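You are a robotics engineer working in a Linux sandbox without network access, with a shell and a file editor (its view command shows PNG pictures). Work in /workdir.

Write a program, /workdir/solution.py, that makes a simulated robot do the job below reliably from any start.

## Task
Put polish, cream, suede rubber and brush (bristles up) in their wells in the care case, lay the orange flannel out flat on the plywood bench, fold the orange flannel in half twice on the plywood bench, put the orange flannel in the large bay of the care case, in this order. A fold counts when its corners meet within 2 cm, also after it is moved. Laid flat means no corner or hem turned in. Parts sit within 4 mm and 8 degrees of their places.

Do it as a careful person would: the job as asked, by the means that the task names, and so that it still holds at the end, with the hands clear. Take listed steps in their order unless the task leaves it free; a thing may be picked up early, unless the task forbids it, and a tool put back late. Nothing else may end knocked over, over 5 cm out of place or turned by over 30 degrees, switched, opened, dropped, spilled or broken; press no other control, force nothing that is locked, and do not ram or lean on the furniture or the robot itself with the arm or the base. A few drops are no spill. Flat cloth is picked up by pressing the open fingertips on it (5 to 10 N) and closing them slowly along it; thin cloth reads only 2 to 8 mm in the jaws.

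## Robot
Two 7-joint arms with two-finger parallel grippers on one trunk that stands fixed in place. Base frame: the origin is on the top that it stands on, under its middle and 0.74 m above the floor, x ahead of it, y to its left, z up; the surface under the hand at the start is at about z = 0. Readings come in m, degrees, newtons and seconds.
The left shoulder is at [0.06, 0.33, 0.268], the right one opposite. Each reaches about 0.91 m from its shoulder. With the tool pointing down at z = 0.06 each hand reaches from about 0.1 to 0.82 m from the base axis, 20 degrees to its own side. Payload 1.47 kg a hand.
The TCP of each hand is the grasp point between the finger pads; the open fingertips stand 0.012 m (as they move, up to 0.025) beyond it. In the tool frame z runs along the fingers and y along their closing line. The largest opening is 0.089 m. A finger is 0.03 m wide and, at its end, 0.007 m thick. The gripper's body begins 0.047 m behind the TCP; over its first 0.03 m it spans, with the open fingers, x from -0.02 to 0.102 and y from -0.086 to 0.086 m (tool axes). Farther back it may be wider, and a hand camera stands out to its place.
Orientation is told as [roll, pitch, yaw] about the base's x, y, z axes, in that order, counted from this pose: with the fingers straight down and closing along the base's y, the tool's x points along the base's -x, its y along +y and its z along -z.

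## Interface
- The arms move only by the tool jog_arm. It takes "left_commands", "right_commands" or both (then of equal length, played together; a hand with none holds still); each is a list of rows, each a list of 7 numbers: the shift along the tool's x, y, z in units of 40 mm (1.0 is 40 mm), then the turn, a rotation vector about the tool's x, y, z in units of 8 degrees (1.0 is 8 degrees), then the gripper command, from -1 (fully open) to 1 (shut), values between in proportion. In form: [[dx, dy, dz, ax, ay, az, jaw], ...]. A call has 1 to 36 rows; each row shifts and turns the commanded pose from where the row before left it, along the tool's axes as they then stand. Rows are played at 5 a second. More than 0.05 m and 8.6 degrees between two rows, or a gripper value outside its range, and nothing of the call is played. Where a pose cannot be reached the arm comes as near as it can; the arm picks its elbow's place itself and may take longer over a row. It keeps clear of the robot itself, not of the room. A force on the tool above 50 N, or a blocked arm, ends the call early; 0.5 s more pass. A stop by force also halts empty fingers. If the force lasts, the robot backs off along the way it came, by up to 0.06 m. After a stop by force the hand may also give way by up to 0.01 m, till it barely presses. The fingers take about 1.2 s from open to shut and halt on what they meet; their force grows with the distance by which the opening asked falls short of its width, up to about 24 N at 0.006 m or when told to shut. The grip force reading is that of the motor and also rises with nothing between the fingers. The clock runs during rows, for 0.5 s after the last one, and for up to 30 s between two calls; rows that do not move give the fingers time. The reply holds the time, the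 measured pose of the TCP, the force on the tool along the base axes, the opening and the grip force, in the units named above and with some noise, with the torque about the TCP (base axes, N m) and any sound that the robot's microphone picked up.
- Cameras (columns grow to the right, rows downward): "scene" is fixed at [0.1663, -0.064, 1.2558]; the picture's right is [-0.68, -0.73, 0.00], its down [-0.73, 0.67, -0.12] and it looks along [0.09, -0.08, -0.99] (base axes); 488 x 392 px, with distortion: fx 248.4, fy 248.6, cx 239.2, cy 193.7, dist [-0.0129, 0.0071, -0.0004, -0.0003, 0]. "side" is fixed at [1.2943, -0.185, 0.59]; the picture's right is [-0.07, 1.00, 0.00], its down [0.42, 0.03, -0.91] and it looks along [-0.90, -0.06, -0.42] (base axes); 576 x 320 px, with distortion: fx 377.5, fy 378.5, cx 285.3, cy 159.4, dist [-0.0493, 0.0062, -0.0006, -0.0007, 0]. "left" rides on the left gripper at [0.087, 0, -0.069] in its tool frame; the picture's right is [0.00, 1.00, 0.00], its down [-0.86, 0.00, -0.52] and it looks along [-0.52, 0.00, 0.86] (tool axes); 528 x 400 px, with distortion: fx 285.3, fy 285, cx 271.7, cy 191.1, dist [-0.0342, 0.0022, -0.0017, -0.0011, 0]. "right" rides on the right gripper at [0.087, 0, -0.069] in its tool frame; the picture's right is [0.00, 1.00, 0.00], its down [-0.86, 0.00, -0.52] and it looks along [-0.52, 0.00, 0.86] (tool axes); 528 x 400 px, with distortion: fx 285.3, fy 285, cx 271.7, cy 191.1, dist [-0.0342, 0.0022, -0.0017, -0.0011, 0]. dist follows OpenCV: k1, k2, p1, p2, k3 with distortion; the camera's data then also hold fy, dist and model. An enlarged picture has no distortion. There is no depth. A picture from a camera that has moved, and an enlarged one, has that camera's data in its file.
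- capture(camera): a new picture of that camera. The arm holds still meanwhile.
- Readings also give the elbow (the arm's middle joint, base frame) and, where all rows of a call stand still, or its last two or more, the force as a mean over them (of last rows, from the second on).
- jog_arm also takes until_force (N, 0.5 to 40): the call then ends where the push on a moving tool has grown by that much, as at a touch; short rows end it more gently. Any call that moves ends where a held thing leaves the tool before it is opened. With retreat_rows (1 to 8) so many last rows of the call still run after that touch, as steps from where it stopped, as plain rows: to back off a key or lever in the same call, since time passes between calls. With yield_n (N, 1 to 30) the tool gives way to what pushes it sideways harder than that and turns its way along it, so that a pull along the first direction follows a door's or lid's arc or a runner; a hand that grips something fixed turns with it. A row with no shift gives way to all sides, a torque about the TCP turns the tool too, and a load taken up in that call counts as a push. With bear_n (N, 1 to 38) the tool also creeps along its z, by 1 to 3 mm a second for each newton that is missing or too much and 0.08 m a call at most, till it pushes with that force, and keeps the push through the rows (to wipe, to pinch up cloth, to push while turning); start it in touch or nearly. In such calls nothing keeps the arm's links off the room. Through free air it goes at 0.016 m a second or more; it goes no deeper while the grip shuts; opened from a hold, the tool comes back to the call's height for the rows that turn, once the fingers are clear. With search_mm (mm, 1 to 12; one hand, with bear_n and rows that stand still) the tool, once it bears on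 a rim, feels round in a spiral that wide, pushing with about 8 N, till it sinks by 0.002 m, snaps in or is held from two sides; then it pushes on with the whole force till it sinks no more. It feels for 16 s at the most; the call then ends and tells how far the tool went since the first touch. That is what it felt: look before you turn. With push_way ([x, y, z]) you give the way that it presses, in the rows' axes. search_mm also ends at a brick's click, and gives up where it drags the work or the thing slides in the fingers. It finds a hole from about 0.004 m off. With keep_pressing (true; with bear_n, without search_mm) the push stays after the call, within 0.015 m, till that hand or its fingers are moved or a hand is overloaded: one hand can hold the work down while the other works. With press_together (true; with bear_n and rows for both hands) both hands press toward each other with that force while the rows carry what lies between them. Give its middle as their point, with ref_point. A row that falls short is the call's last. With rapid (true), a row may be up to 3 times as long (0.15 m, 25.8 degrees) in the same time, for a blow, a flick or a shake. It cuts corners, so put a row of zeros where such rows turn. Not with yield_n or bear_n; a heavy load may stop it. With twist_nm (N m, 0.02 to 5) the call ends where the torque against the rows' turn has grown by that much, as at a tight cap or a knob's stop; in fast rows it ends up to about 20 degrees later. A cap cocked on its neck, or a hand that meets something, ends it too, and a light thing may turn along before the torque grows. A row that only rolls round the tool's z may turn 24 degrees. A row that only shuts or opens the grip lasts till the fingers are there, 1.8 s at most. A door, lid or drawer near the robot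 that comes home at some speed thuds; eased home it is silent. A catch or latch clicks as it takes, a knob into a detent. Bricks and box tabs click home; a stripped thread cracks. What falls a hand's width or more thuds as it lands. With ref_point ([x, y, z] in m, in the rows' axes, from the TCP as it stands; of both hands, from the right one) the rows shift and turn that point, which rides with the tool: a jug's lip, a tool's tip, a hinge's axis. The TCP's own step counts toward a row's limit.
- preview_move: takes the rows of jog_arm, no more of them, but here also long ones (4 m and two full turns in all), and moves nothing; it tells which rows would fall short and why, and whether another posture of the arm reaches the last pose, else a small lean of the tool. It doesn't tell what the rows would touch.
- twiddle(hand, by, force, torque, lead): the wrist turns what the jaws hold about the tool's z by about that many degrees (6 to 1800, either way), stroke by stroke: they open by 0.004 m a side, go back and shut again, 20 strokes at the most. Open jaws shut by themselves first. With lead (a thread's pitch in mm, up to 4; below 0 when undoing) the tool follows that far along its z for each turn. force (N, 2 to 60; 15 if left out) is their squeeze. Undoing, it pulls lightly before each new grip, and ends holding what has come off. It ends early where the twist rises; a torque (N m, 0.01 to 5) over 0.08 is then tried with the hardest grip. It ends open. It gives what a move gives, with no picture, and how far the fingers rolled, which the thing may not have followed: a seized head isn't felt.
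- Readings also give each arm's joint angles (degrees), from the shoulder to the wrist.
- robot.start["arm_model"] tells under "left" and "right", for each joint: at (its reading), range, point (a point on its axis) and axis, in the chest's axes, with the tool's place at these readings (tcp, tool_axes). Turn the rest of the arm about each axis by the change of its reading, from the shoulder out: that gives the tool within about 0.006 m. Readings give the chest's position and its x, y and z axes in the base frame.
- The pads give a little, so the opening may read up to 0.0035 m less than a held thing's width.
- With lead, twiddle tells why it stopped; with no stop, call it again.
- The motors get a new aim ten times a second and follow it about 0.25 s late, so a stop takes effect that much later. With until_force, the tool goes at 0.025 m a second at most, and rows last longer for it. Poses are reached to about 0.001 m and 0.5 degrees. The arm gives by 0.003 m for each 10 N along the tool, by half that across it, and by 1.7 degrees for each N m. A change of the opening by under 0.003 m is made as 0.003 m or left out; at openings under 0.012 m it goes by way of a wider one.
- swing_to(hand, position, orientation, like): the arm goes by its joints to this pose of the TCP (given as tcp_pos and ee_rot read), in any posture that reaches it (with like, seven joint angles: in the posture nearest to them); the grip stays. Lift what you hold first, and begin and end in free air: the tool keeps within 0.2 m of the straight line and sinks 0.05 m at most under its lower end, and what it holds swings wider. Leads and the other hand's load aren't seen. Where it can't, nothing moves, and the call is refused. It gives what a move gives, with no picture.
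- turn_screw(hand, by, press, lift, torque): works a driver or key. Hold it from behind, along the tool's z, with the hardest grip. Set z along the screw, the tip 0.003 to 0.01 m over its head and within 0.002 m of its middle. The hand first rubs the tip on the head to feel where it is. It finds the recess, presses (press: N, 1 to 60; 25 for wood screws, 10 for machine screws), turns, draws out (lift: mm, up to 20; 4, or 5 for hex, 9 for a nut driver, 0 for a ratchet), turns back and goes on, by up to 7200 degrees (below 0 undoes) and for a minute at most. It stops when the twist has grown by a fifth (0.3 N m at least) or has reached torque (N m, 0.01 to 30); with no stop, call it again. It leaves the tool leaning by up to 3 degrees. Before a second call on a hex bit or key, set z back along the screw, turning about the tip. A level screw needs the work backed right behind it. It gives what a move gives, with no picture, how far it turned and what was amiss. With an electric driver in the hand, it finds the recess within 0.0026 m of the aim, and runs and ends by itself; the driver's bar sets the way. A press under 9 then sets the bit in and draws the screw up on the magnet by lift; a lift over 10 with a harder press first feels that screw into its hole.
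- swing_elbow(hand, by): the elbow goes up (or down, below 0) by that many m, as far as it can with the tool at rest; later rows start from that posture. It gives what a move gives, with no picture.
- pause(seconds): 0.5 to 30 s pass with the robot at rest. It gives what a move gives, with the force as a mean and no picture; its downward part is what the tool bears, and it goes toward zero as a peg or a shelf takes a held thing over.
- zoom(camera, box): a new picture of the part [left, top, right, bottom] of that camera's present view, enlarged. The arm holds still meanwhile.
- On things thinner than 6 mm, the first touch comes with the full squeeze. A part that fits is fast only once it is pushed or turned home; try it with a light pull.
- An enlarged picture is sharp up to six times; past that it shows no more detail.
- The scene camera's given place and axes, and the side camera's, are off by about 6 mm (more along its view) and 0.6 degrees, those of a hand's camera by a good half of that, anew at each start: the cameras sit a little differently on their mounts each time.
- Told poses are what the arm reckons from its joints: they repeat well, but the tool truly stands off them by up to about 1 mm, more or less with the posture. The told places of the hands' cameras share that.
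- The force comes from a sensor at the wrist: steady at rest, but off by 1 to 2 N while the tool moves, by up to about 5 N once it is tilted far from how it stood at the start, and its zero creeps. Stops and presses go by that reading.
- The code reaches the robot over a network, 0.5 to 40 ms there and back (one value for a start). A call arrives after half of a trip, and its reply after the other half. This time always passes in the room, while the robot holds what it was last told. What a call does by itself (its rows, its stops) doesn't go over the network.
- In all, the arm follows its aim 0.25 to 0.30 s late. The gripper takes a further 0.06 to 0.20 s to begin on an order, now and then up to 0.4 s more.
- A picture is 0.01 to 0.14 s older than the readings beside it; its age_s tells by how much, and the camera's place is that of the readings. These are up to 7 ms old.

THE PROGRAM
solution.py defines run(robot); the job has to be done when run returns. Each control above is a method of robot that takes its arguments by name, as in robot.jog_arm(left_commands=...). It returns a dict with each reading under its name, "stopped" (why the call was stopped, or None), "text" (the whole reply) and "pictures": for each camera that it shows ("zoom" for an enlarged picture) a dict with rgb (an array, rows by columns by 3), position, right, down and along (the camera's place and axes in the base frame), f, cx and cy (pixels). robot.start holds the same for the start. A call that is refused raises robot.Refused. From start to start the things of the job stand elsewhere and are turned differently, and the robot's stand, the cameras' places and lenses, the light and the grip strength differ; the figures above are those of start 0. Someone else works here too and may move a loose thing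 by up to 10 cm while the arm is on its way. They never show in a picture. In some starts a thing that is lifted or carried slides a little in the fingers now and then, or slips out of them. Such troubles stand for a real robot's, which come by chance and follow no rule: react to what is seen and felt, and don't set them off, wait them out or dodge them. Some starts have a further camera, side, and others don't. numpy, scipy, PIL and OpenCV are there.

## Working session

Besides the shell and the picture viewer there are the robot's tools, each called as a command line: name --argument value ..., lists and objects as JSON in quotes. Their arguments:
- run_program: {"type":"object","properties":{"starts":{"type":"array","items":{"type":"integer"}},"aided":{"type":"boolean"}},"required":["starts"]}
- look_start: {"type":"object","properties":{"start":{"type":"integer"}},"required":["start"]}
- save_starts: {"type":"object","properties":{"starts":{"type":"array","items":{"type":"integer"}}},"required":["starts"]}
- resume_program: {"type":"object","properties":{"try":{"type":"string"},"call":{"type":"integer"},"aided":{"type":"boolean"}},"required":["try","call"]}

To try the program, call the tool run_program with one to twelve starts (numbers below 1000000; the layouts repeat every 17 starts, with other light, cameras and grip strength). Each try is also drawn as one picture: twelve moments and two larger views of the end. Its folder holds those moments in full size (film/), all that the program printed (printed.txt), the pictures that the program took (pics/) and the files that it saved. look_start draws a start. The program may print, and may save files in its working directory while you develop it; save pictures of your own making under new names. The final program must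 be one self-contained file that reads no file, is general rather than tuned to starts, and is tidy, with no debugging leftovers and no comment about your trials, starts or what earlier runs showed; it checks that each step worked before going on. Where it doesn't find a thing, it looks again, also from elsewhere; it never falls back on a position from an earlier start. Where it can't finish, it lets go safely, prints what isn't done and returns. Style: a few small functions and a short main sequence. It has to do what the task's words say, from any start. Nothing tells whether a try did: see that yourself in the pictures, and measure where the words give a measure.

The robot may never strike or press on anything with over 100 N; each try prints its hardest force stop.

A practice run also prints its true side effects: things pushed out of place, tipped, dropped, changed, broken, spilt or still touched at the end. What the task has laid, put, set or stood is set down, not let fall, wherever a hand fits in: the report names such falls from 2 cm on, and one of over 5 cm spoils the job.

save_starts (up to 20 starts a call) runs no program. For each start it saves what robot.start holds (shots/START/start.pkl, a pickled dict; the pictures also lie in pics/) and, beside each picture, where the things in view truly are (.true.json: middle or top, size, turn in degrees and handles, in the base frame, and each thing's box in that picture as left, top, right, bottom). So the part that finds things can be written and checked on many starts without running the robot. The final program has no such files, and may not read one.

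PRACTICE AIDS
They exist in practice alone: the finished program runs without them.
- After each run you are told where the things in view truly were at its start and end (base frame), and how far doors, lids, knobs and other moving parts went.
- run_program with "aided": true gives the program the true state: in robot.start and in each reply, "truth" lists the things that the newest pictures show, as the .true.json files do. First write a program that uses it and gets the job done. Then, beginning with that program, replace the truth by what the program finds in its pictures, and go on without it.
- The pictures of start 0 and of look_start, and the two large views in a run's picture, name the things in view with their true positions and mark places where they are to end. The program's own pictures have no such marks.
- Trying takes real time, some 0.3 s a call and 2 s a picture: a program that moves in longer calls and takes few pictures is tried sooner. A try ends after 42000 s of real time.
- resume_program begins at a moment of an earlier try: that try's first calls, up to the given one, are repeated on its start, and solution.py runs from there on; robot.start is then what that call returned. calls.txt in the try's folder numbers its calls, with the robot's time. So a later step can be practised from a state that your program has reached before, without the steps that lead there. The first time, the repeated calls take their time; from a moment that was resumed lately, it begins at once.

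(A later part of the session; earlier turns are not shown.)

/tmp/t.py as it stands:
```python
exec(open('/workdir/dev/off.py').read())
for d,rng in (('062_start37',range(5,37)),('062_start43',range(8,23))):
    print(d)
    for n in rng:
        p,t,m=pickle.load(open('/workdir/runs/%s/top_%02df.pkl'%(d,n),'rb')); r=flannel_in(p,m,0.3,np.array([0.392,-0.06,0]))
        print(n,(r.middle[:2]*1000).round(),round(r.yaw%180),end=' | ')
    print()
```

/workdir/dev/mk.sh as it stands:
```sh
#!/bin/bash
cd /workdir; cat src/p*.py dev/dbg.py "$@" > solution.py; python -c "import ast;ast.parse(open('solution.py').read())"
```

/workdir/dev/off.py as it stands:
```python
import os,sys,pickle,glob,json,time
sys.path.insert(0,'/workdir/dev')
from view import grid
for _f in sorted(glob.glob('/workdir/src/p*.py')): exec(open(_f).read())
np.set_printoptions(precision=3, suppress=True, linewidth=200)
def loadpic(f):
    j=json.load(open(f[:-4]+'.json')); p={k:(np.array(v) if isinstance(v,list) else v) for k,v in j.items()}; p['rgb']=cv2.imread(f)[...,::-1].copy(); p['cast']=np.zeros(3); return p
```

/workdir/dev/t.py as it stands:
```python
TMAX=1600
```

resume_program --try "069_start65" --call 442 --aided true

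```text
start 65: the program crashed; ended at 1529 s after 426 calls; force stops 0; side effects: none; picture: runs/079_start65/film.png
truly, at the start (base frame, m): red polish tin middle [0.222, -0.315, 0.025], turned 90.0 degrees; blue cream jar middle [0.195, -0.019, 0.033], turned 33.0 degrees; shoe brush middle [0.218, -0.147, 0.028], turned -133.0 degrees; grey suede rubber middle [0.24, 0.075, 0.012], turned 168.0 degrees; orange flannel middle [0.263, 0.203, 0.019], its own corners [[0.348, 0.229, 0.006], [0.242, 0.277, 0.002], [0.155, 0.143, 0.001], [0.361, 0.15, 0.003]], 30% lying open; plywood bench top [0.152, -0.21, 0.0], turned 90.0 degrees; large bay of the care case top [0.392, -0.232, 0.017], turned 90.0 degrees; wooden care case middle [0.392, -0.16, 0.027], turned 90.0 degrees; care kit board middle [0.337, -0.16, 0.006], turned 90.0 degrees
truly, at the end (base frame, m): red polish tin middle [0.453, -0.094, 0.03], turned 106.0 degrees; blue cream jar middle [0.453, -0.028, 0.038], turned 26.0 degrees; shoe brush middle [0.384, -0.06, 0.033], turned -90.0 degrees; grey suede rubber middle [0.321, -0.06, 0.029], turned 90.0 degrees; orange flannel middle [0.393, -0.234, 0.021], its own corners [[0.465, -0.164, 0.024], [0.461, -0.173, 0.036], [0.46, -0.163, 0.018], [0.466, -0.169, 0.019]], 26% lying open; plywood bench top [0.152, -0.21, 0.0], turned 90.0 degrees; large bay of the care case top [0.392, -0.233, 0.017], turned 90.0 degrees; near heel margin middle [0.166, 0.673, 0.186], turned to 77.1 degrees (shut 0.0, open 80.0); wooden care case middle [0.392, -0.16, 0.027], turned 90.0 degrees; far heel margin middle [0.108, 0.673, 0.186], turned to 74.5 degrees (shut 0.0, open 80.0); care kit board middle [0.337, -0.16, 0.006], turned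 90.0 degrees
truly, parts that move: near heel margin turns from 0 (shut) to 80 (open) degrees: 77.1 at the start, 77.1 to 77.1 on the way, 77.1 at the end; far heel margin turns from 0 (shut) to 80 (open) degrees: 74.5 at the start, 74.5 to 74.5 on the way, 74.5 at the end
Traceback (most recent call last):
  File "solution.py", line 1725, in run
    pack_flannel(arms,site.case); arms.travel({})
    ~~~~~~~~~~~~^^^^^^^^^^^^^^^^
  File "solution.py", line 1522, in pack_flannel
    flannel = find_flannel(arms, site.case, guess)
  File "solution.py", line 1641, in find_flannel
    if len(FILM)>LIMIT or ARMS[0].robot.clock>TMAX: raise Unfinished('practice limit')
                                                    ^^^^^^^^^^^^^^^^^^^^^^^^^^^^^^^^^^
<run_path>.Unfinished: practice limit
```

```bash
cd /workdir; cut -c1-130 runs/079_start65/log.txt
```

```text
#0 f t714 [152, 151] dent 7 r7 s26 [2] open 0.27 G 10 [[4, 1, 4], [2, 0, 6], [-1, 1, -1], [-5, -2, 1]]
put_in_bay
   faces 0.0049 [-1.  -0.8  3.5]
#1 f t773 [148, 146] dent 5 r3 s24 [2] open 0.26 G 11 [[1, 0, 20], [-2, -5, 23], [0, 5, 18], [0, 0, 18]]
packed True
   TRAIL
   pinch b15-F0/44 l=20.0 [2.4]
#2 f t821 [284, 171] dent 98 r26 s35 [] open 0.36 g [102, 103] z [1, 1, 1, 3]
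   pinch b17-F7 l=2.5 r=3.7 [1.9, 2.7]
   sp 188>206
#3 f t882 [285, 157] dent 61 r22 s32 [] open 0.33 g [72, 113] z [25, 6, 3, 1]
   no:b3-F9>
   pinch b3-d3/45/0 l2=2.2 r=2.1 [4.1, 3.5]
   sp 221>293
#4 f t948 [316, 159] dent 108 r19 s31 [] open 0.32 g [94, 98] z [1, 1, 2, 3]
   no:F2-F1
   no:F1-F6
   no:F2-F15
   pinch b6-F1/-45/0 l2=2.5 r=2.1 [2.7, 2.4]
   sp 221>221
#5 f t1004 [271, 204] dent 92 r19 s45 [] open 0.46 g [118, 132] z [1, 4, 3, 1]
   no:b10-d1
   no:F6-d1
   pinch F9-F5/45/0 l2=3.9 r=2.1 [3.5, 2.7]
   sp 202>214
#6 f t1064 [271, 250] dent 32 r17 s65 [] open 0.65 g [155, 211] z [1, 13, 3, 1]
   pinch a2-d1</0/45 l=1.0 r=1.1 [2.4, 1.9]
   sp 132>144
#7 f t1125 [296, 264] dent 89 r14 s77 [] open 0.77 g [153, 205] z [15, 17, 3, 2]
   pinch b4-c1 l=1.5 r=1.2 [2.7, 2.7]
#8 f t1192 [298, 269] dent 30 r8 s85 [] open 0.84 g [203, 235] z [1, 17, 2, 1]
   pinch a1-d1 l=1.3 r=1.2 [2.7, 2.7]
#9 f t1251 [299, 270] dent 7 r10 s91 [] open 0.92 g [233, 242] z [12, 11, 2, 19]
   pinch b0-c1 l=1.3 r=1.2 [2.7, 2.7]
   EDGE
#10 f t1293 [299, 236] dent 10 r13 s79 [] open 0.82 g [249, 250] z [1, -59, -56, 1]
#11 f t1322 [299, 299] dent 6 r8 s101 [0] open 1.00 g [292, 293] z [1, 10, 3, 1]
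fold_once
   pinch  l=1.2 r=1.2 [2.7, 2.7]
#12 f t1378 [302, 151] dent 7 r4 s52 [1] open 0.51 top-low [[-2, 2, 7], [-4, 5, 1]]
fold_again
#13 f t1398 [298, 151] dent 9 r16 s50 [1] open 0.51 top-low [[1, 4, 5], [2, 7, 1]]
   faces 0.0027 [-0.9 -0.4  3.2]
#14 f t1427 [153, 153] dent 6 r8 s26 [2] open 0.27 G 20 [[-7, 0, 7], [-1, -4, 19], [2, 0, 1], [6, 3, 2]]
put_in_bay
#15 f t1450 [153, 152] dent 5 r7 s26 [2] open 0.27 G 20 [[7, 0, 7], [1, 4, 19], [-1, -1, 1], [-6, -3, 2]]
#16 f t1469 [152, 151] dent 6 r7 s26 [2] open 0.27 G 20 [[7, 0, 7], [1, 4, 19], [-1, -1, 1], [-6, -3, 2]]
   faces 0.0049 [-0.7 -0.8  2.9]
#17 f t1529 [149, 146] dent 5 r4 s25 [2] open 0.26 G 21 [[4, 1, 24], [-5, -3, 36], [1, 5, 18], [1, -3, 19]]
```

```bash
cd /workdir; grep -H "^END" runs/06[2-9]_start*/log.txt runs/07*_start*/log.txt | sed 's/runs\///; s/_start/:/; s/\/log.txt:END//; s/, /,/g; s/open [0-9.]* //' | cut -c1-100
```

```text
062:34 t1067 G 13 [[0,1,22],[-5,-5,23],[3,3,18],[2,2,20]]
062:35 t790 G 12 [[0,-3,25],[-3,-4,27],[1,3,18],[3,4,20]]
062:36 t798 G 11 [[0,-4,22],[-2,-5,23],[1,5,18],[1,3,19]]
062:37 t1154 G 15 [[0,4,23],[0,-7,22],[-2,-4,18],[2,7,18]]
062:38 t674 G 15 [[2,3,21],[-7,-7,23],[3,3,18],[2,0,19]]
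062:41 t1154 g [230,233] z [1,1,22,12]
062:43 t1125 G 12 [[1,-1,23],[-5,-2,26],[3,3,18],[2,0,19]]
062:45 t826 G 8 [[-1,-2,24],[0,0,21],[1,0,19],[0,2,18]]
062:46 t848 G 5 [[-1,-1,23],[1,1,21],[1,-1,19],[-1,1,18]]
062:48 t860 G 7 [[-2,-2,24],[1,1,21],[2,0,19],[-2,1,18]]
062:49 t710 G 11 [[2,3,21],[0,-4,20],[2,4,18],[-3,-2,25]]
062:50 t906 G 24 [[7,11,18],[-4,-4,25],[3,2,22],[-6,-9,20]]
064:0 t992 g [283,289] z [7,1,13,1]
064:1 t185 g [289,292] z [1,1,1,1]
064:10 t1119 g [175,234] z [6,4,3,10]
064:11 t829 g [289,295] z [4,1,1,6]
064:12 t1118 g [231,239] z [1,26,8,1]
064:4 t331 g [288,295] z [1,1,1,1]
064:5 t664 g [288,295] z [3,3,1,6]
064:6 t897 g [280,288] z [1,1,1,1]
064:7 t551 g [292,292] z [1,1,1,1]
064:8 t1129 g [233,236] z [2,7,8,1]
065:51 t743 G 6 [[-1,0,23],[2,-1,21],[1,1,20],[-3,1,18]]
065:52 t1173 G 7 [[-2,0,25],[-2,0,18],[2,-2,21],[2,2,23]]
065:53 t772 G 14 [[2,1,20],[-7,-5,24],[3,4,18],[2,-1,18]]
065:54 t792 G 11 [[4,5,21],[-3,1,23],[0,-2,18],[0,-5,19]]
065:55 t1037 G 5 [[0,0,23],[1,1,22],[0,-2,19],[0,1,18]]
065:56 t832 G 9 [[-2,0,26],[0,2,22],[2,-2,19],[-1,0,18]]
065:57 t933 G 7 [[2,-1,20],[1,1,22],[1,1,23],[-3,-1,18]]
065:58 t1329 g [61,106] z [1,23,5,1]
065:59 t900 G 19 [[1,-2,21],[-5,-9,23],[2,8,18],[2,4,21]]
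065:60 t957 G 11 [[0,-5,23],[3,-1,21],[1,1,20],[-3,5,18]]
065:61 t822 G 9 [[1,2,19],[1,-2,23],[2,-1,25],[-4,2,18]]
065:62 t878 G 12 [[4,1,21],[-4,-4,19],[2,6,18],[-2,-4,23]]
066:58 t1301 G 9 [[1,3,18],[1,-1,18],[2,1,19],[-4,-3,24]]
066:63 t1228 G 15 [[1,1,22],[0,-2,21],[2,7,18],[-3,-5,26]]
066:64 t940 G 9 [[3,0,21],[0,-2,19],[-1,4,18],[-2,-2,25]]
066:65 t312 g [84,131] z [1,14,49,41]
066:66 t567 g [33,40] z [-737,-721,-732,-738]
066:67 t1282 G 9 [[-1,0,19],[3,1,20],[1,-1,26],[-3,1,18]]
066:69 t890 G 6 [[0,0,23],[2,0,21],[1,0,19],[-3,0,18]]
066:72 t1090 G 39 [[-1,22,21],[0,-17,18],[6,-7,18],[-5,2,21]]
066:75 t761 G 11 [[4,2,22],[4,0,20],[-2,-1,19],[-6,-2,18]]
066:77 t948 G 19 [[3,3,21],[-7,-7,23],[3,8,19],[0,-4,18]]
066:79 t1119 G 22 [[6,-1,21],[-4,-3,20],[-3,13,23],[1,-9,23]]
066:84 t998 G 15 [[1,-3,20],[-5,-6,22],[2,7,18],[2,1,18]]
069:36 t612 g [29,38] z [-739,-718,-729,-739]
069:37 t929 G 13 [[6,4,3],[-2,-4,3],[1,-1,1],[-5,1,9]]
069:43 t893 g [90,106] z [1,2,6,4]
069:48 t788 G 14 [[8,3,6],[-4,-3,5],[-3,-1,4],[-2,2,12]]
069:50 t1035 G 47 [[-34,-5,18],[10,-4,23],[12,5,20],[11,4,18]]
069:56 t1260 G 25 [[0,0,26],[-12,-8,31],[6,4,18],[6,4,21]]
069:59 t1256 G 9 [[-3,-2,25],[1,2,18],[2,2,23],[0,-1,24]]
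069:65 t937 G 19 [[-1,3,24],[-7,-10,24],[4,4,18],[4,3,19]]
069:66 t1043 G 13 [[-3,-6,26],[0,2,23],[1,2,20],[2,2,18]]
069:72 t1031 G 26 [[1,0,25],[-10,-13,22],[4,9,18],[5,4,23]]
```

```bash
cd /workdir; echo "TMAX=2200" > dev/t.py; dev/mk.sh dev/d2.py dev/t.py; cp -r src bak/src_080
```

```text
(no output)
```

run_program --starts '[85,86,87,88,89,90,92,94,97,99,83,33]' --aided true

```text
start 85: the program ran to its end; ended at 771 s after 474 calls; force stops 0; side effects: none; picture: runs/080_start85/film.png
truly, at the start (base frame, m): red polish tin middle [0.272, -0.315, 0.025], turned 90.0 degrees; blue cream jar middle [0.285, 0.074, 0.02], turned -176.0 degrees; shoe brush middle [0.247, -0.17, 0.028], turned 169.0 degrees; grey suede rubber middle [0.292, -0.058, 0.024], turned -130.0 degrees; orange flannel middle [0.347, 0.228, 0.019], its own corners [[0.432, 0.246, 0.001], [0.34, 0.307, 0.001], [0.243, 0.209, 0.011], [0.421, 0.149, 0.005]], 28% lying open; plywood bench top [0.202, -0.21, 0.0], turned 90.0 degrees; large bay of the care case top [0.442, -0.233, 0.017], turned 90.0 degrees; care kit board middle [0.387, -0.16, 0.006], turned 90.0 degrees; wooden care case middle [0.442, -0.16, 0.027], turned 90.0 degrees
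truly, at the end (base frame, m): red polish tin middle [0.502, -0.092, 0.03], turned 91.0 degrees; blue cream jar middle [0.503, -0.027, 0.038], turned 150.0 degrees; shoe brush middle [0.435, -0.061, 0.033], turned 90.0 degrees; grey suede rubber middle [0.372, -0.061, 0.029], turned -90.0 degrees; orange flannel middle [0.445, -0.231, 0.022], its own corners [[0.516, -0.165, 0.023], [0.478, -0.184, 0.021], [0.515, -0.165, 0.035], [0.514, -0.162, 0.02]], 26% lying open; plywood bench top [0.202, -0.21, 0.0], turned 90.0 degrees; large bay of the care case top [0.442, -0.232, 0.017], turned 90.0 degrees

start 86: the program ran to its end; ended at 1032 s after 636 calls; force stops 0; side effects: none; picture: runs/080_start86/film.png
truly, at the start (base frame, m): red polish tin middle [0.222, -0.365, 0.025], turned 90.0 degrees; blue cream jar middle [0.134, -0.107, 0.021], turned 119.0 degrees; shoe brush middle [0.153, -0.213, 0.026], turned 161.0 degrees; grey suede rubber middle [0.153, 0.005, 0.012], turned 36.0 degrees; orange flannel middle [0.257, 0.154, 0.018], its own corners [[0.348, 0.184, 0.013], [0.241, 0.222, 0.001], [0.165, 0.089, 0.001], [0.339, 0.09, 0.002]], 26% lying open; plywood bench top [0.152, -0.26, 0.0], turned 90.0 degrees; large bay of the care case top [0.392, -0.282, 0.017], turned 90.0 degrees; wooden care case middle [0.392, -0.21, 0.027], turned 90.0 degrees; care kit board middle [0.337, -0.21, 0.006], turned 90.0 degrees
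truly, at the end (base frame, m): red polish tin middle [0.452, -0.143, 0.03], turned 115.0 degrees; blue cream jar middle [0.452, -0.076, 0.038], turned 144.0 degrees; shoe brush middle [0.385, -0.11, 0.033], turned -90.0 degrees; grey suede rubber middle [0.321, -0.109, 0.029], turned 90.0 degrees; orange flannel middle [0.395, -0.283, 0.022], its own corners [[0.467, -0.209, 0.021], [0.466, -0.222, 0.019], [0.462, -0.212, 0.018], [0.466, -0.219, 0.025]], 27% lying open; plywood bench top [0.152, -0.26, 0.0], turned 90.0 degrees; large bay of the care case top [0.392, -0.283, 0.017], turned 90.0 degrees

start 87: the program ran to its end; ended at 780 s after 466 calls; force stops 0; side effects: none; picture: runs/080_start87/film.png
truly, at the start (base frame, m): red polish tin middle [0.222, -0.315, 0.025], turned 90.0 degrees; blue cream jar middle [0.214, 0.078, 0.021], turned -174.0 degrees; shoe brush middle [0.222, -0.195, 0.028], turned 90.0 degrees; grey suede rubber middle [0.129, -0.071, 0.012], turned 142.0 degrees; orange flannel middle [0.283, 0.155, 0.016], its own corners [[0.351, 0.185, 0.001], [0.253, 0.227, 0.002], [0.185, 0.129, 0.01], [0.363, 0.089, 0.006]], 30% lying open; plywood bench top [0.152, -0.21, 0.0], turned 90.0 degrees; large bay of the care case top [0.392, -0.233, 0.017], turned 90.0 degrees; wooden care case middle [0.392, -0.16, 0.027], turned 90.0 degrees; care kit board middle [0.337, -0.16, 0.006], turned 90.0 degrees
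truly, at the end (base frame, m): red polish tin middle [0.451, -0.092, 0.03], turned 103.0 degrees; blue cream jar middle [0.452, -0.027, 0.038], turned -170.0 degrees; shoe brush middle [0.384, -0.06, 0.033], turned 90.0 degrees; grey suede rubber middle [0.321, -0.06, 0.029], turned 90.0 degrees; orange flannel middle [0.394, -0.227, 0.021], its own corners [[0.465, -0.159, 0.024], [0.466, -0.158, 0.022], [0.465, -0.155, 0.019], [0.462, -0.16, 0.018]], 26% lying open; plywood bench top [0.152, -0.21, 0.0], turned 90.0 degrees; large bay of the care case top [0.392, -0.233, 0.017], turned 90.0 degrees; near heel margin middle [0.166, 0.673, 0.186], turned to 77.1 degrees (shut 0.0, open 80.0); near waist margin middle [0.17, 0.726, 0.186], turned to 75.9 degrees (shut 0.0, open 80.0); far heel margin middle [0.108, 0.673, 0.186], turned to 74.5 degrees (shut 0.0, open 80.0)
truly, parts that move: near heel margin turns from 0 (shut) to 80 (open) degrees: 77.1 at the start, 77.1 to 77.1 on the way, 77.1 at the end; near waist margin turns from 0 (shut) to 80 (open) degrees: 75.9 at the start, 75.9 to 75.9 on the way, 75.9 at the end; far heel margin turns from 0 (shut) to 80 (open) degrees: 74.5 at the start, 74.5 to 74.5 on the way, 74.5 at the end

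start 88: the program ran to its end; ended at 1987 s after 1061 calls; force stops 0; side effects: none; picture: runs/080_start88/film.png
truly, at the start (base frame, m): red polish tin middle [0.222, -0.315, 0.025], turned 90.0 degrees; blue cream jar middle [0.247, 0.051, 0.021], turned 90.0 degrees; shoe brush middle [0.222, -0.195, 0.028], turned 90.0 degrees; grey suede rubber middle [0.209, -0.022, 0.024], turned -93.0 degrees; orange flannel middle [0.318, 0.18, 0.018], its own corners [[0.406, 0.188, 0.001], [0.308, 0.244, 0.002], [0.21, 0.181, 0.002], [0.386, 0.085, 0.002]], 28% lying open; plywood bench top [0.152, -0.21, 0.0], turned 90.0 degrees; large bay of the care case top [0.392, -0.232, 0.017], turned 90.0 degrees; wooden care case middle [0.392, -0.16, 0.027], turned 90.0 degrees; care kit board middle [0.337, -0.16, 0.006], turned 90.0 degrees
truly, at the end (base frame, m): red polish tin middle [0.452, -0.092, 0.03], turned 112.0 degrees; blue cream jar middle [0.452, -0.027, 0.038], turned 95.0 degrees; shoe brush middle [0.383, -0.06, 0.033], turned 90.0 degrees; grey suede rubber middle [0.322, -0.06, 0.029], turned -90.0 degrees; orange flannel middle [0.395, -0.233, 0.021], its own corners [[0.464, -0.163, 0.019], [0.463, -0.164, 0.018], [0.465, -0.164, 0.024], [0.467, -0.163, 0.021]], 27% lying open; plywood bench top [0.152, -0.21, 0.0], turned 90.0 degrees; large bay of the care case top [0.392, -0.232, 0.017], turned 90.0 degrees; near heel margin middle [0.166, 0.673, 0.186], turned to 77.1 degrees (shut 0.0, open 80.0)
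truly, parts that move: near heel margin turns from 0 (shut) to 80 (open) degrees: 77.1 at the start, 77.1 to 77.1 on the way, 77.1 at the end

start 89: the program ran to its end; ended at 1440 s after 815 calls; force stops 0; side effects: none; picture: runs/080_start89/film.png
truly, at the start (base frame, m): red polish tin middle [0.222, -0.315, 0.025], turned 90.0 degrees; blue cream jar middle [0.148, 0.053, 0.021], turned -117.0 degrees; shoe brush middle [0.222, -0.195, 0.028], turned 90.0 degrees; grey suede rubber middle [0.155, -0.044, 0.021], turned 163.0 degrees; orange flannel middle [0.32, 0.152, 0.016], its own corners [[0.392, 0.196, 0.001], [0.285, 0.228, 0.002], [0.223, 0.127, 0.023], [0.443, 0.113, 0.003]], 33% lying open; plywood bench top [0.152, -0.21, 0.0], turned 90.0 degrees; large bay of the care case top [0.392, -0.232, 0.017], turned 90.0 degrees; wooden care case middle [0.392, -0.16, 0.027], turned 90.0 degrees; care kit board middle [0.337, -0.16, 0.006], turned 90.0 degrees
truly, at the end (base frame, m): red polish tin middle [0.452, -0.093, 0.03], turned 110.0 degrees; blue cream jar middle [0.453, -0.027, 0.038], turned -108.0 degrees; shoe brush middle [0.385, -0.059, 0.033], turned 89.0 degrees; grey suede rubber middle [0.323, -0.057, 0.029], turned -91.0 degrees; orange flannel middle [0.392, -0.224, 0.021], its own corners [[0.462, -0.154, 0.02], [0.458, -0.155, 0.018], [0.464, -0.158, 0.024], [0.465, -0.158, 0.023]], 26% lying open; plywood bench top [0.152, -0.21, 0.0], turned 90.0 degrees; large bay of the care case top [0.391, -0.231, 0.017], turned 89.0 degrees; near heel margin middle [0.166, 0.673, 0.186], turned to 77.1 degrees (shut 0.0, open 80.0); near waist margin middle [0.17, 0.726, 0.186], turned to 75.9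 degrees (shut 0.0, open 80.0); far heel margin middle [0.108, 0.673, 0.186], turned to 74.5 degrees (shut 0.0, open 80.0); far waist margin middle [0.104, 0.726, 0.186], turned to 74.1 degrees (shut 0.0, open 80.0)
truly, parts that move: near heel margin turns from 0 (shut) to 80 (open) degrees: 77.1 at the start, 77.1 to 77.1 on the way, 77.1 at the end; near waist margin turns from 0 (shut) to 80 (open) degrees: 75.9 at the start, 75.9 to 75.9 on the way, 75.9 at the end; far heel margin turns from 0 (shut) to 80 (open) degrees: 74.5 at the start, 74.5 to 74.5 on the way, 74.5 at the end; far waist margin turns from 0 (shut) to 80 (open) degrees: 74.1 at the start, 74.1 to 74.1 on the way, 74.1 at the end

start 90: the program ran to its end; ended at 816 s after 508 calls; force stops 0; side effects: none; picture: runs/080_start90/film.png
truly, at the start (base frame, m): red polish tin middle [0.222, -0.315, 0.025], turned 90.0 degrees; blue cream jar middle [0.188, -0.003, 0.033], turned -89.0 degrees; shoe brush middle [0.222, -0.195, 0.028], turned 90.0 degrees; grey suede rubber middle [0.152, -0.08, 0.02], turned -146.0 degrees; orange flannel middle [0.249, 0.14, 0.021], its own corners [[0.339, 0.163, 0.001], [0.253, 0.209, 0.002], [0.144, 0.153, 0.001], [0.285, 0.056, 0.004]], 27% lying open; plywood bench top [0.152, -0.21, 0.0], turned 90.0 degrees; large bay of the care case top [0.392, -0.232, 0.017], turned 90.0 degrees; wooden care case middle [0.392, -0.16, 0.027], turned 90.0 degrees; care kit board middle [0.337, -0.16, 0.006], turned 90.0 degrees
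truly, at the end (base frame, m): red polish tin middle [0.452, -0.093, 0.03], turned 104.0 degrees; blue cream jar middle [0.452, -0.026, 0.038], turned -91.0 degrees; shoe brush middle [0.385, -0.06, 0.033], turned 90.0 degrees; grey suede rubber middle [0.323, -0.061, 0.029], turned -90.0 degrees; orange flannel middle [0.395, -0.224, 0.021], its own corners [[0.465, -0.154, 0.021], [0.466, -0.163, 0.024], [0.464, -0.151, 0.018], [0.465, -0.154, 0.02]], 27% lying open; plywood bench top [0.152, -0.21, 0.0], turned 90.0 degrees; large bay of the care case top [0.392, -0.233, 0.017], turned 90.0 degrees; near heel margin middle [0.166, 0.673, 0.186], turned to 77.1 degrees (shut 0.0, open 80.0); near waist margin middle [0.17, 0.726, 0.186], turned to 75.9 degrees (shut 0.0, open 80.0)
truly, parts that move: near heel margin turns from 0 (shut) to 80 (open) degrees: 77.1 at the start, 77.1 to 77.1 on the way, 77.1 at the end; near waist margin turns from 0 (shut) to 80 (open) degrees: 75.9 at the start, 75.9 to 75.9 on the way, 75.9 at the end

start 92: the program ran to its end; ended at 789 s after 499 calls; force stops 0; side effects: none; picture: runs/080_start92/film.png
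truly, at the start (base frame, m): red polish tin middle [0.272, -0.365, 0.025], turned 90.0 degrees; blue cream jar middle [0.171, -0.126, 0.02], turned -86.0 degrees; shoe brush middle [0.272, -0.245, 0.028], turned 90.0 degrees; grey suede rubber middle [0.237, 0.026, 0.012], turned 2.0 degrees; orange flannel middle [0.413, 0.148, 0.016], its own corners [[0.505, 0.155, 0.012], [0.412, 0.21, 0.001], [0.284, 0.132, 0.005], [0.447, 0.062, 0.001]], 31% lying open; plywood bench top [0.202, -0.26, 0.0], turned 90.0 degrees; large bay of the care case top [0.442, -0.282, 0.017], turned 90.0 degrees; wooden care case middle [0.442, -0.21, 0.027], turned 90.0 degrees; care kit board middle [0.387, -0.21, 0.006], turned 90.0 degrees
truly, at the end (base frame, m): red polish tin middle [0.502, -0.142, 0.03], turned 89.0 degrees; blue cream jar middle [0.503, -0.077, 0.038], turned -76.0 degrees; shoe brush middle [0.434, -0.109, 0.033], turned 90.0 degrees; grey suede rubber middle [0.371, -0.111, 0.029], turned 90.0 degrees; orange flannel middle [0.444, -0.283, 0.021], its own corners [[0.514, -0.213, 0.023], [0.514, -0.211, 0.021], [0.511, -0.211, 0.019], [0.509, -0.214, 0.018]], 27% lying open; plywood bench top [0.202, -0.26, 0.0], turned 90.0 degrees; large bay of the care case top [0.442, -0.283, 0.017], turned 90.0 degrees; near heel margin middle [0.216, 0.623, 0.186], turned to 77.1 degrees (shut 0.0, open 80.0); near waist margin middle [0.22, 0.676, 0.186], turned to 75.9 degrees (shut 0.0, open 80.0); far heel margin middle [0.158, 0.623, 0.186], turned to 74.5 degrees (shut 0.0, open 80.0); near ball margin middle [0.226, 0.729, 0.187], turned to 77.9 degrees (shut 0.0, open 80.0); far waist margin middle [0.154, 0.676, 0.186], turned to 74.1 degrees (shut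 0.0, open 80.0); far ball margin middle [0.15, 0.729, 0.186], turned to 76.6 degrees (shut 0.0, open 80.0)
truly, parts that move: near heel margin turns from 0 (shut) to 80 (open) degrees: 77.1 at the start, 77.1 to 77.1 on the way, 77.1 at the end; near waist margin turns from 0 (shut) to 80 (open) degrees: 75.9 at the start, 75.9 to 75.9 on the way, 75.9 at the end; far heel margin turns from 0 (shut) to 80 (open) degrees: 74.5 at the start, 74.5 to 74.5 on the way, 74.5 at the end; near ball margin turns from 0 (shut) to 80 (open) degrees: 77.9 at the start, 77.9 to 77.9 on the way, 77.9 at the end; far waist margin turns from 0 (shut) to 80 (open) degrees: 74.1 at the start, 74.1 to 74.1 on the way, 74.1 at the end; far ball margin turns from 0 (shut) to 80 (open) degrees: 76.6 at the start, 76.6 to 76.6 on the way, 76.6 at the end

start 94: the program ran to its end; ended at 866 s after 485 calls; force stops 0; side effects: none; picture: runs/080_start94/film.png
truly, at the start (base frame, m): red polish tin middle [0.222, -0.315, 0.025], turned 90.0 degrees; blue cream jar middle [0.204, 0.063, 0.021], turned -48.0 degrees; shoe brush middle [0.222, -0.195, 0.028], turned 90.0 degrees; grey suede rubber middle [0.292, 0.062, 0.012], turned -39.0 degrees; orange flannel middle [0.336, 0.217, 0.018], its own corners [[0.413, 0.255, 0.001], [0.307, 0.289, 0.002], [0.235, 0.183, 0.003], [0.436, 0.149, 0.004]], 30% lying open; plywood bench top [0.152, -0.21, 0.0], turned 90.0 degrees; large bay of the care case top [0.392, -0.232, 0.017], turned 90.0 degrees; wooden care case middle [0.392, -0.16, 0.027], turned 90.0 degrees; care kit board middle [0.337, -0.16, 0.006], turned 90.0 degrees
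truly, at the end (base frame, m): red polish tin middle [0.453, -0.092, 0.03], turned 102.0 degrees; blue cream jar middle [0.451, -0.026, 0.038], turned -54.0 degrees; shoe brush middle [0.384, -0.06, 0.033], turned 91.0 degrees; grey suede rubber middle [0.323, -0.061, 0.029], turned -90.0 degrees; orange flannel middle [0.394, -0.226, 0.021], its own corners [[0.465, -0.159, 0.024], [0.465, -0.163, 0.026], [0.461, -0.155, 0.018], [0.466, -0.157, 0.019]], 26% lying open; plywood bench top [0.152, -0.21, 0.0], turned 90.0 degrees; large bay of the care case top [0.392, -0.232, 0.017], turned 90.0 degrees; near heel margin middle [0.166, 0.673, 0.186], turned to 77.1 degrees (shut 0.0, open 80.0); far heel margin middle [0.108, 0.673, 0.186], turned to 74.5 degrees (shut 0.0, open 80.0)
truly, parts that move: near heel margin turns from 0 (shut) to 80 (open) degrees: 77.1 at the start, 77.1 to 77.1 on the way, 77.1 at the end; far heel margin turns from 0 (shut) to 80 (open) degrees: 74.5 at the start, 74.5 to 74.5 on the way, 74.5 at the end

start 97: the program ran to its end; ended at 704 s after 415 calls; force stops 0; side effects: none; picture: runs/080_start97/film.png
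truly, at the start (base frame, m): red polish tin middle [0.222, -0.315, 0.025], turned 90.0 degrees; blue cream jar middle [0.147, -0.031, 0.026], turned 64.0 degrees; shoe brush middle [0.199, -0.164, 0.028], turned 166.0 degrees; grey suede rubber middle [0.141, 0.04, 0.012], turned 168.0 degrees; orange flannel middle [0.282, 0.147, 0.019], its own corners [[0.37, 0.157, 0.001], [0.267, 0.213, 0.002], [0.181, 0.149, 0.003], [0.359, 0.062, 0.004]], 29% lying open; plywood bench top [0.152, -0.21, 0.0], turned 90.0 degrees; large bay of the care case top [0.392, -0.232, 0.017], turned 90.0 degrees; wooden care case middle [0.392, -0.16, 0.027], turned 90.0 degrees; care kit board middle [0.337, -0.16, 0.006], turned 90.0 degrees
truly, at the end (base frame, m): red polish tin middle [0.453, -0.093, 0.03], turned 105.0 degrees; blue cream jar middle [0.454, -0.027, 0.038], turned 141.0 degrees; shoe brush middle [0.384, -0.062, 0.033], turned 90.0 degrees; grey suede rubber middle [0.322, -0.062, 0.029], turned 90.0 degrees; orange flannel middle [0.393, -0.229, 0.022], its own corners [[0.467, -0.163, 0.022], [0.466, -0.171, 0.02], [0.462, -0.155, 0.018], [0.467, -0.169, 0.025]], 25% lying open; plywood bench top [0.152, -0.21, 0.0], turned 90.0 degrees; large bay of the care case top [0.392, -0.233, 0.017], turned 90.0 degrees; near heel margin middle [0.166, 0.673, 0.186], turned to 77.1 degrees (shut 0.0, open 80.0)
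truly, parts that move: near heel margin turns from 0 (shut) to 80 (open) degrees: 77.1 at the start, 77.1 to 77.1 on the way, 77.1 at the end

start 99: the program ran to its end; ended at 774 s after 466 calls; force stops 0; side effects: none; picture: runs/080_start99/film.png
truly, at the start (base frame, m): red polish tin middle [0.222, -0.315, 0.025], turned 90.0 degrees; blue cream jar middle [0.195, -0.019, 0.033], turned 33.0 degrees; shoe brush middle [0.218, -0.147, 0.028], turned -133.0 degrees; grey suede rubber middle [0.24, 0.075, 0.012], turned 168.0 degrees; orange flannel middle [0.263, 0.203, 0.019], its own corners [[0.348, 0.229, 0.006], [0.242, 0.277, 0.002], [0.155, 0.143, 0.001], [0.361, 0.15, 0.003]], 30% lying open; plywood bench top [0.152, -0.21, 0.0], turned 90.0 degrees; large bay of the care case top [0.392, -0.232, 0.017], turned 90.0 degrees; wooden care case middle [0.392, -0.16, 0.027], turned 90.0 degrees; care kit board middle [0.337, -0.16, 0.006], turned 90.0 degrees
truly, at the end (base frame, m): red polish tin middle [0.453, -0.093, 0.03], turned 102.0 degrees; blue cream jar middle [0.453, -0.027, 0.038], turned 32.0 degrees; shoe brush middle [0.385, -0.059, 0.033], turned -89.0 degrees; grey suede rubber middle [0.324, -0.061, 0.029], turned 90.0 degrees; orange flannel middle [0.398, -0.225, 0.021], its own corners [[0.469, -0.158, 0.024], [0.466, -0.156, 0.018], [0.469, -0.158, 0.019], [0.47, -0.158, 0.022]], 26% lying open; plywood bench top [0.152, -0.21, 0.0], turned 90.0 degrees; large bay of the care case top [0.392, -0.233, 0.017], turned 90.0 degrees

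start 83: the program ran to its end; ended at 947 s after 551 calls; force stops 0; side effects: none; picture: runs/080_start83/film.png
truly, at the start (base frame, m): red polish tin middle [0.222, -0.315, 0.025], turned 90.0 degrees; blue cream jar middle [0.176, 0.072, 0.021], turned 153.0 degrees; shoe brush middle [0.222, -0.195, 0.028], turned 90.0 degrees; grey suede rubber middle [0.158, -0.056, 0.021], turned -136.0 degrees; orange flannel middle [0.287, 0.219, 0.02], its own corners [[0.368, 0.234, 0.005], [0.283, 0.296, 0.002], [0.268, 0.214, 0.044], [0.347, 0.147, 0.004]], 22% lying open; plywood bench top [0.152, -0.21, 0.0], turned 90.0 degrees; large bay of the care case top [0.392, -0.232, 0.017], turned 90.0 degrees; wooden care case middle [0.392, -0.16, 0.027], turned 90.0 degrees; care kit board middle [0.337, -0.16, 0.006], turned 90.0 degrees
truly, at the end (base frame, m): red polish tin middle [0.452, -0.093, 0.03], turned 47.0 degrees; blue cream jar middle [0.453, -0.029, 0.038], turned 150.0 degrees; shoe brush middle [0.385, -0.062, 0.033], turned 90.0 degrees; grey suede rubber middle [0.322, -0.061, 0.029], turned -90.0 degrees; orange flannel middle [0.394, -0.228, 0.022], its own corners [[0.467, -0.163, 0.021], [0.465, -0.176, 0.027], [0.464, -0.153, 0.018], [0.469, -0.167, 0.02]], 26% lying open; plywood bench top [0.152, -0.21, 0.0], turned 90.0 degrees; large bay of the care case top [0.393, -0.234, 0.017], turned 90.0 degrees; near heel margin middle [0.166, 0.673, 0.186], turned to 77.1 degrees (shut 0.0, open 80.0); near waist margin middle [0.17, 0.726, 0.186], turned to 75.9 degrees (shut 0.0, open 80.0); far heel margin middle [0.108, 0.673, 0.186], turned to 74.5 degrees (shut 0.0, open 80.0); near ball margin middle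 [0.176, 0.779, 0.187], turned to 77.9 degrees (shut 0.0, open 80.0); far waist margin middle [0.104, 0.726, 0.186], turned to 74.1 degrees (shut 0.0, open 80.0); far ball margin middle [0.1, 0.779, 0.186], turned to 76.6 degrees (shut 0.0, open 80.0)
truly, parts that move: near heel margin turns from 0 (shut) to 80 (open) degrees: 77.1 at the start, 77.1 to 77.1 on the way, 77.1 at the end; near waist margin turns from 0 (shut) to 80 (open) degrees: 75.9 at the start, 75.9 to 75.9 on the way, 75.9 at the end; far heel margin turns from 0 (shut) to 80 (open) degrees: 74.5 at the start, 74.5 to 74.5 on the way, 74.5 at the end; near ball margin turns from 0 (shut) to 80 (open) degrees: 77.9 at the start, 77.9 to 77.9 on the way, 77.9 at the end; far waist margin turns from 0 (shut) to 80 (open) degrees: 74.1 at the start, 74.1 to 74.1 on the way, 74.1 at the end; far ball margin turns from 0 (shut) to 80 (open) degrees: 76.6 at the start, 76.6 to 76.6 on the way, 76.6 at the end

start 33: the program ran to its end; ended at 304 s after 226 calls; force stops 0; side effects: none; picture: runs/080_start33/film.png
truly, at the start (base frame, m): red polish tin middle [0.272, -0.315, 0.025], turned 90.0 degrees; blue cream jar middle [0.192, -0.046, 0.021], turned 63.0 degrees; shoe brush middle [0.214, -0.169, 0.028], turned 13.0 degrees; grey suede rubber middle [0.33, 0.073, 0.012], turned 91.0 degrees; orange flannel middle [0.306, 0.239, 0.021], its own corners [[0.382, 0.26, 0.001], [0.273, 0.29, 0.002], [0.244, 0.266, 0.025], [0.394, 0.145, 0.003]], 23% lying open; plywood bench top [0.202, -0.21, 0.0], turned 90.0 degrees; large bay of the care case top [0.442, -0.232, 0.017], turned 90.0 degrees; wooden care case middle [0.442, -0.16, 0.027], turned 90.0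 degrees; care kit board middle [0.387, -0.16, 0.006], turned 90.0 degrees
truly, at the end (base frame, m): red polish tin middle [0.438, -0.233, 0.03], turned 78.0 degrees; blue cream jar middle [0.192, -0.046, 0.021], turned 63.0 degrees; shoe brush middle [0.214, -0.169, 0.028], turned 13.0 degrees; grey suede rubber middle [0.33, 0.073, 0.012], turned 91.0 degrees; orange flannel middle [0.306, 0.239, 0.021], its own corners [[0.382, 0.26, 0.001], [0.273, 0.29, 0.002], [0.244, 0.266, 0.025], [0.394, 0.145, 0.003]], 23% lying open; plywood bench top [0.202, -0.21, 0.0], turned 90.0 degrees; large bay of the care case top [0.456, -0.231, 0.017], turned 92.0 degrees; near heel margin middle [0.216, 0.673, 0.186], turned to 77.1 degrees (shut 0.0, open 80.0); far heel margin middle [0.158, 0.673, 0.186], turned to 74.5 degrees (shut 0.0, open 80.0)
truly, parts that move: far heel margin turns from 0 (shut) to 80 (open) degrees: 74.5 at the start, 74.5 to 74.5 on the way, 74.5 at the end; near heel margin turns from 0 (shut) to 80 (open) degrees: 77.1 at the start, 77.1 to 77.1 on the way, 77.1 at the end
Not finished: the polish was not found. The later steps are not done either.
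```

```bash
cd /workdir; grep -H "^END" runs/080_start*/log.txt | sed 's/runs\///; s/_start/:/; s/\/log.txt:END//; s/, /,/g; s/open [0-9.]* //' | cut -c1-100; cat runs/080_start33/log.txt | cut -c1-170; for s in 85 83 97; do echo == $s; tail -12 runs/080_start$s/log.txt | cut -c1-130; done
```

```text
080:33 t304 g [44,113] z [1,2,25,3]
080:83 t947 G 25 [[2,1,21],[-9,-7,27],[7,10,18],[0,-4,20]]
080:85 t771 G 44 [[10,-4,23],[-30,9,21],[9,-4,35],[11,-1,20]]
080:86 t1032 G 13 [[6,3,21],[-4,-5,19],[0,5,18],[-2,-3,25]]
080:87 t780 G 7 [[0,-1,24],[1,-1,22],[2,2,19],[-3,0,18]]
080:88 t1987 G 6 [[0,1,19],[-2,1,18],[0,-1,24],[2,-1,21]]
080:89 t1440 G 9 [[1,2,20],[-2,4,18],[0,-2,24],[1,-3,23]]
080:90 t816 G 14 [[1,1,21],[-5,-6,24],[2,4,18],[1,1,20]]
080:92 t789 G 7 [[1,-2,23],[2,-1,21],[0,2,19],[-3,1,18]]
080:94 t866 G 12 [[0,-1,24],[-3,-4,26],[0,5,18],[2,0,19]]
080:97 t704 G 17 [[2,0,22],[-4,-5,20],[4,9,18],[-2,-4,25]]
080:99 t774 G 7 [[0,-1,24],[-1,3,18],[0,-1,19],[1,-1,22]]
measure_part t=58 ('polish', ([0.271, -0.315, 0.024], 0, [-0.6, 0.3, -0.5, 0]))
measure_part t=68 ('cream', ([0.192, -0.046, 0.021], 0, [-0.3, 0.4, 0.0, 0]))
measure_part t=80 ('rubber', ([0.329, 0.073, 0.012], 0, [-1.0, 0.1, 0.0, 0]))
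measure_part t=91 ('brush', ([0.213, -0.168, 0.028], 12, [-0.9, 0.6, 0.2, 12]))
#0 f t96 [194, 162] dent 77 r24 s23 [] open 0.23 g [44, 113] z [1, 2, 25, 3]
approach t=104 left [0.27, -0.31, 0.05, 88.91, 0.0, 0.0] [90.  0. -0.] of 20
still_there t=104 True
pick t=109 (True, 0.054)
  STOP t 110.8 stopped in row 5 (left hand): the held thing left the tool; the commanded pose is now the measured o jog_arm {} [[68.4, 45.0, 0.2, 72.3, -0.3, 62.5, -22.2]
  release at [ 0.271  -0.3152  0.061 ] [-0.2 -0.2  0.5] 0.0
measure_part t=146 ('polish', ([0.256, -0.313, 0.024], 0, [-1.4, 0.3, -0.5, 0]))
approach t=156 left [0.25, -0.31, 0.05, 66.86, -12.87, 5.5] [ 82. -14.   2.] of 20
still_there t=156 True
pick t=163 (True, 0.0532)
case_still_at t=166 (np.False_, None)
  release at [ 0.2555 -0.3149  0.0504] [-0.7 -0.5 -0.4] 0.0532
measure_part t=206 ('polish', ([0.256, -0.313, 0.024], 0, [-0.1, 0.5, -0.5, 0]))
approach t=215 left [0.26, -0.31, 0.05, 63.02, -12.48, 6.35] [ 82. -14.   2.] of 20
still_there t=215 True
pick t=220 (True, 0.0532)
case_still_at t=224 (np.False_, None)
  STOP t 227.6 stopped in row 14 (left hand): the held thing left the tool; the commanded pose is now the measured  jog_arm {} [[63.0, 33.0, 2.1, 90.0, 12.2, 48.4, -55.7]
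  release at [ 0.3084 -0.268   0.039 ] [-0.3 -0.5 -0.2] 0.0
  no outline polish 1
  no outline polish 2
measure_part t=252 ('polish', None)
  no outline polish 3
  no outline polish 4
measure_part t=260 ('polish', None)
  no outline polish 5
  no outline polish 6
measure_part t=296 ('polish', None)
END t304 open 0.23 g [44, 113] z [1, 2, 25, 3]
== 85
#7 f t617 [302, 151] dent 7 r3 s52 [1] open 0.52 top-low [[-5, -6, 1], [-1, 0, 4]]
fold_again
#8 f t639 [300, 151] dent 12 r9 s50 [1] open 0.51 top-low [[-5, 3, 9], [-1, 1, 4]]
   faces 0.0024 [ 0.3 -0.2  2. ]
#9 f t668 [154, 153] dent 8 r6 s26 [2] open 0.27 G 45 [[0, 13, 3], [11, -31, 4], [-12, 7, 13], [0, 11, 1]]
put_in_bay
#10 f t692 [154, 153] dent 9 r6 s26 [2] open 0.27 G 46 [[1, -13, 3], [-13, 31, 4], [11, -7, 14], [1, -11, 1]]
#11 f t709 [153, 152] dent 10 r5 s26 [2] open 0.27 G 45 [[-1, -13, 3], [-12, 31, 4], [11, -7, 14], [1, -11, 1]]
   faces 0.0049 [-0.2 -0.8  4.7]
  POSTURE right [ 0.4  -0.02  0.19] [ 51.  -0.   0. 125. -24.  58. 104.] [30.3, 0.3, 20.5, 124.2, -23.8, 58.3, 103.9]
#12 f t767 [150, 145] dent 5 r3 s24 [2] open 0.26 G 44 [[10, -4, 23], [-30, 9, 21], [9, -4, 35], [11, -1, 20]]
END t771 open 0.26 G 44 [[10, -4, 23], [-30, 9, 21], [9, -4, 35], [11, -1, 20]]
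== 83
#8 f t775 [301, 152] dent 8 r9 s51 [1] open 0.51 top-low [[-1, 1, 14], [-2, 6, 0]]
fold_again
#9 f t796 [300, 151] dent 14 r14 s50 [1] open 0.51 top-low [[2, 4, 8], [2, 6, 0]]
#10 f t813 [298, 150] dent 16 r15 s49 [] open 0.51 top-low [[1, 5, 6], [3, 5, 1]]
   faces 0.0032 [-0.6  0.2  5.1]
#11 f t843 [153, 152] dent 7 r11 s26 [2] open 0.27 G 11 [[-5, -2, 5], [5, -2, 10], [-2, 1, 1], [2, 3, 2]]
put_in_bay
#12 f t865 [154, 151] dent 7 r11 s26 [2] open 0.27 G 13 [[5, 0, 4], [-5, 3, 12], [2, -1, 1], [-2, -2, 2]]
#13 f t883 [152, 151] dent 9 r10 s26 [2] open 0.27 G 14 [[5, 0, 1], [-4, 3, 11], [1, -1, -2], [-3, -2, 0]]
   faces 0.0051 [-0.3  0.4  4.3]
#14 f t943 [150, 149] dent 7 r7 s25 [2] open 0.26 G 25 [[2, 1, 21], [-9, -7, 27], [7, 10, 18], [0, -4, 20]]
END t947 open 0.26 G 25 [[2, 1, 21], [-9, -7, 27], [7, 10, 18], [0, -4, 20]]
== 97
   pinch  l=1.2 r=1.6 [2.4, 2.8]
#6 f t548 [298, 151] dent 6 r3 s51 [1] open 0.53 top-low [[-2, 3, 2], [-2, 6, 2]]
fold_again
#7 f t568 [295, 151] dent 7 r8 s50 [1] open 0.51 top-low [[2, 3, 3], [3, 6, 2]]
   faces 0.0028 [-1.1 -0.5  3.8]
#8 f t598 [153, 149] dent 7 r10 s26 [2] open 0.26 G 10 [[-5, 1, 4], [5, 1, 2], [1, -1, 1], [-1, 0, 8]]
put_in_bay
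#9 f t620 [152, 151] dent 6 r7 s26 [2] open 0.26 G 11 [[5, -1, 3], [-6, -1, 2], [0, 1, 1], [1, 1, 8]]
#10 f t639 [153, 149] dent 6 r7 s26 [2] open 0.26 G 11 [[5, 0, 3], [-5, -1, 2], [-1, 0, 1], [1, 1, 8]]
   faces 0.0049 [-1.5 -0.3  4.4]
#11 f t700 [151, 146] dent 8 r3 s25 [2] open 0.25 G 17 [[2, 0, 22], [-4, -5, 20], [4, 9, 18], [-2, -4, 25]]
END t704 open 0.25 G 17 [[2, 0, 22], [-4, -5, 20], [4, 9, 18], [-2, -4, 25]]
```

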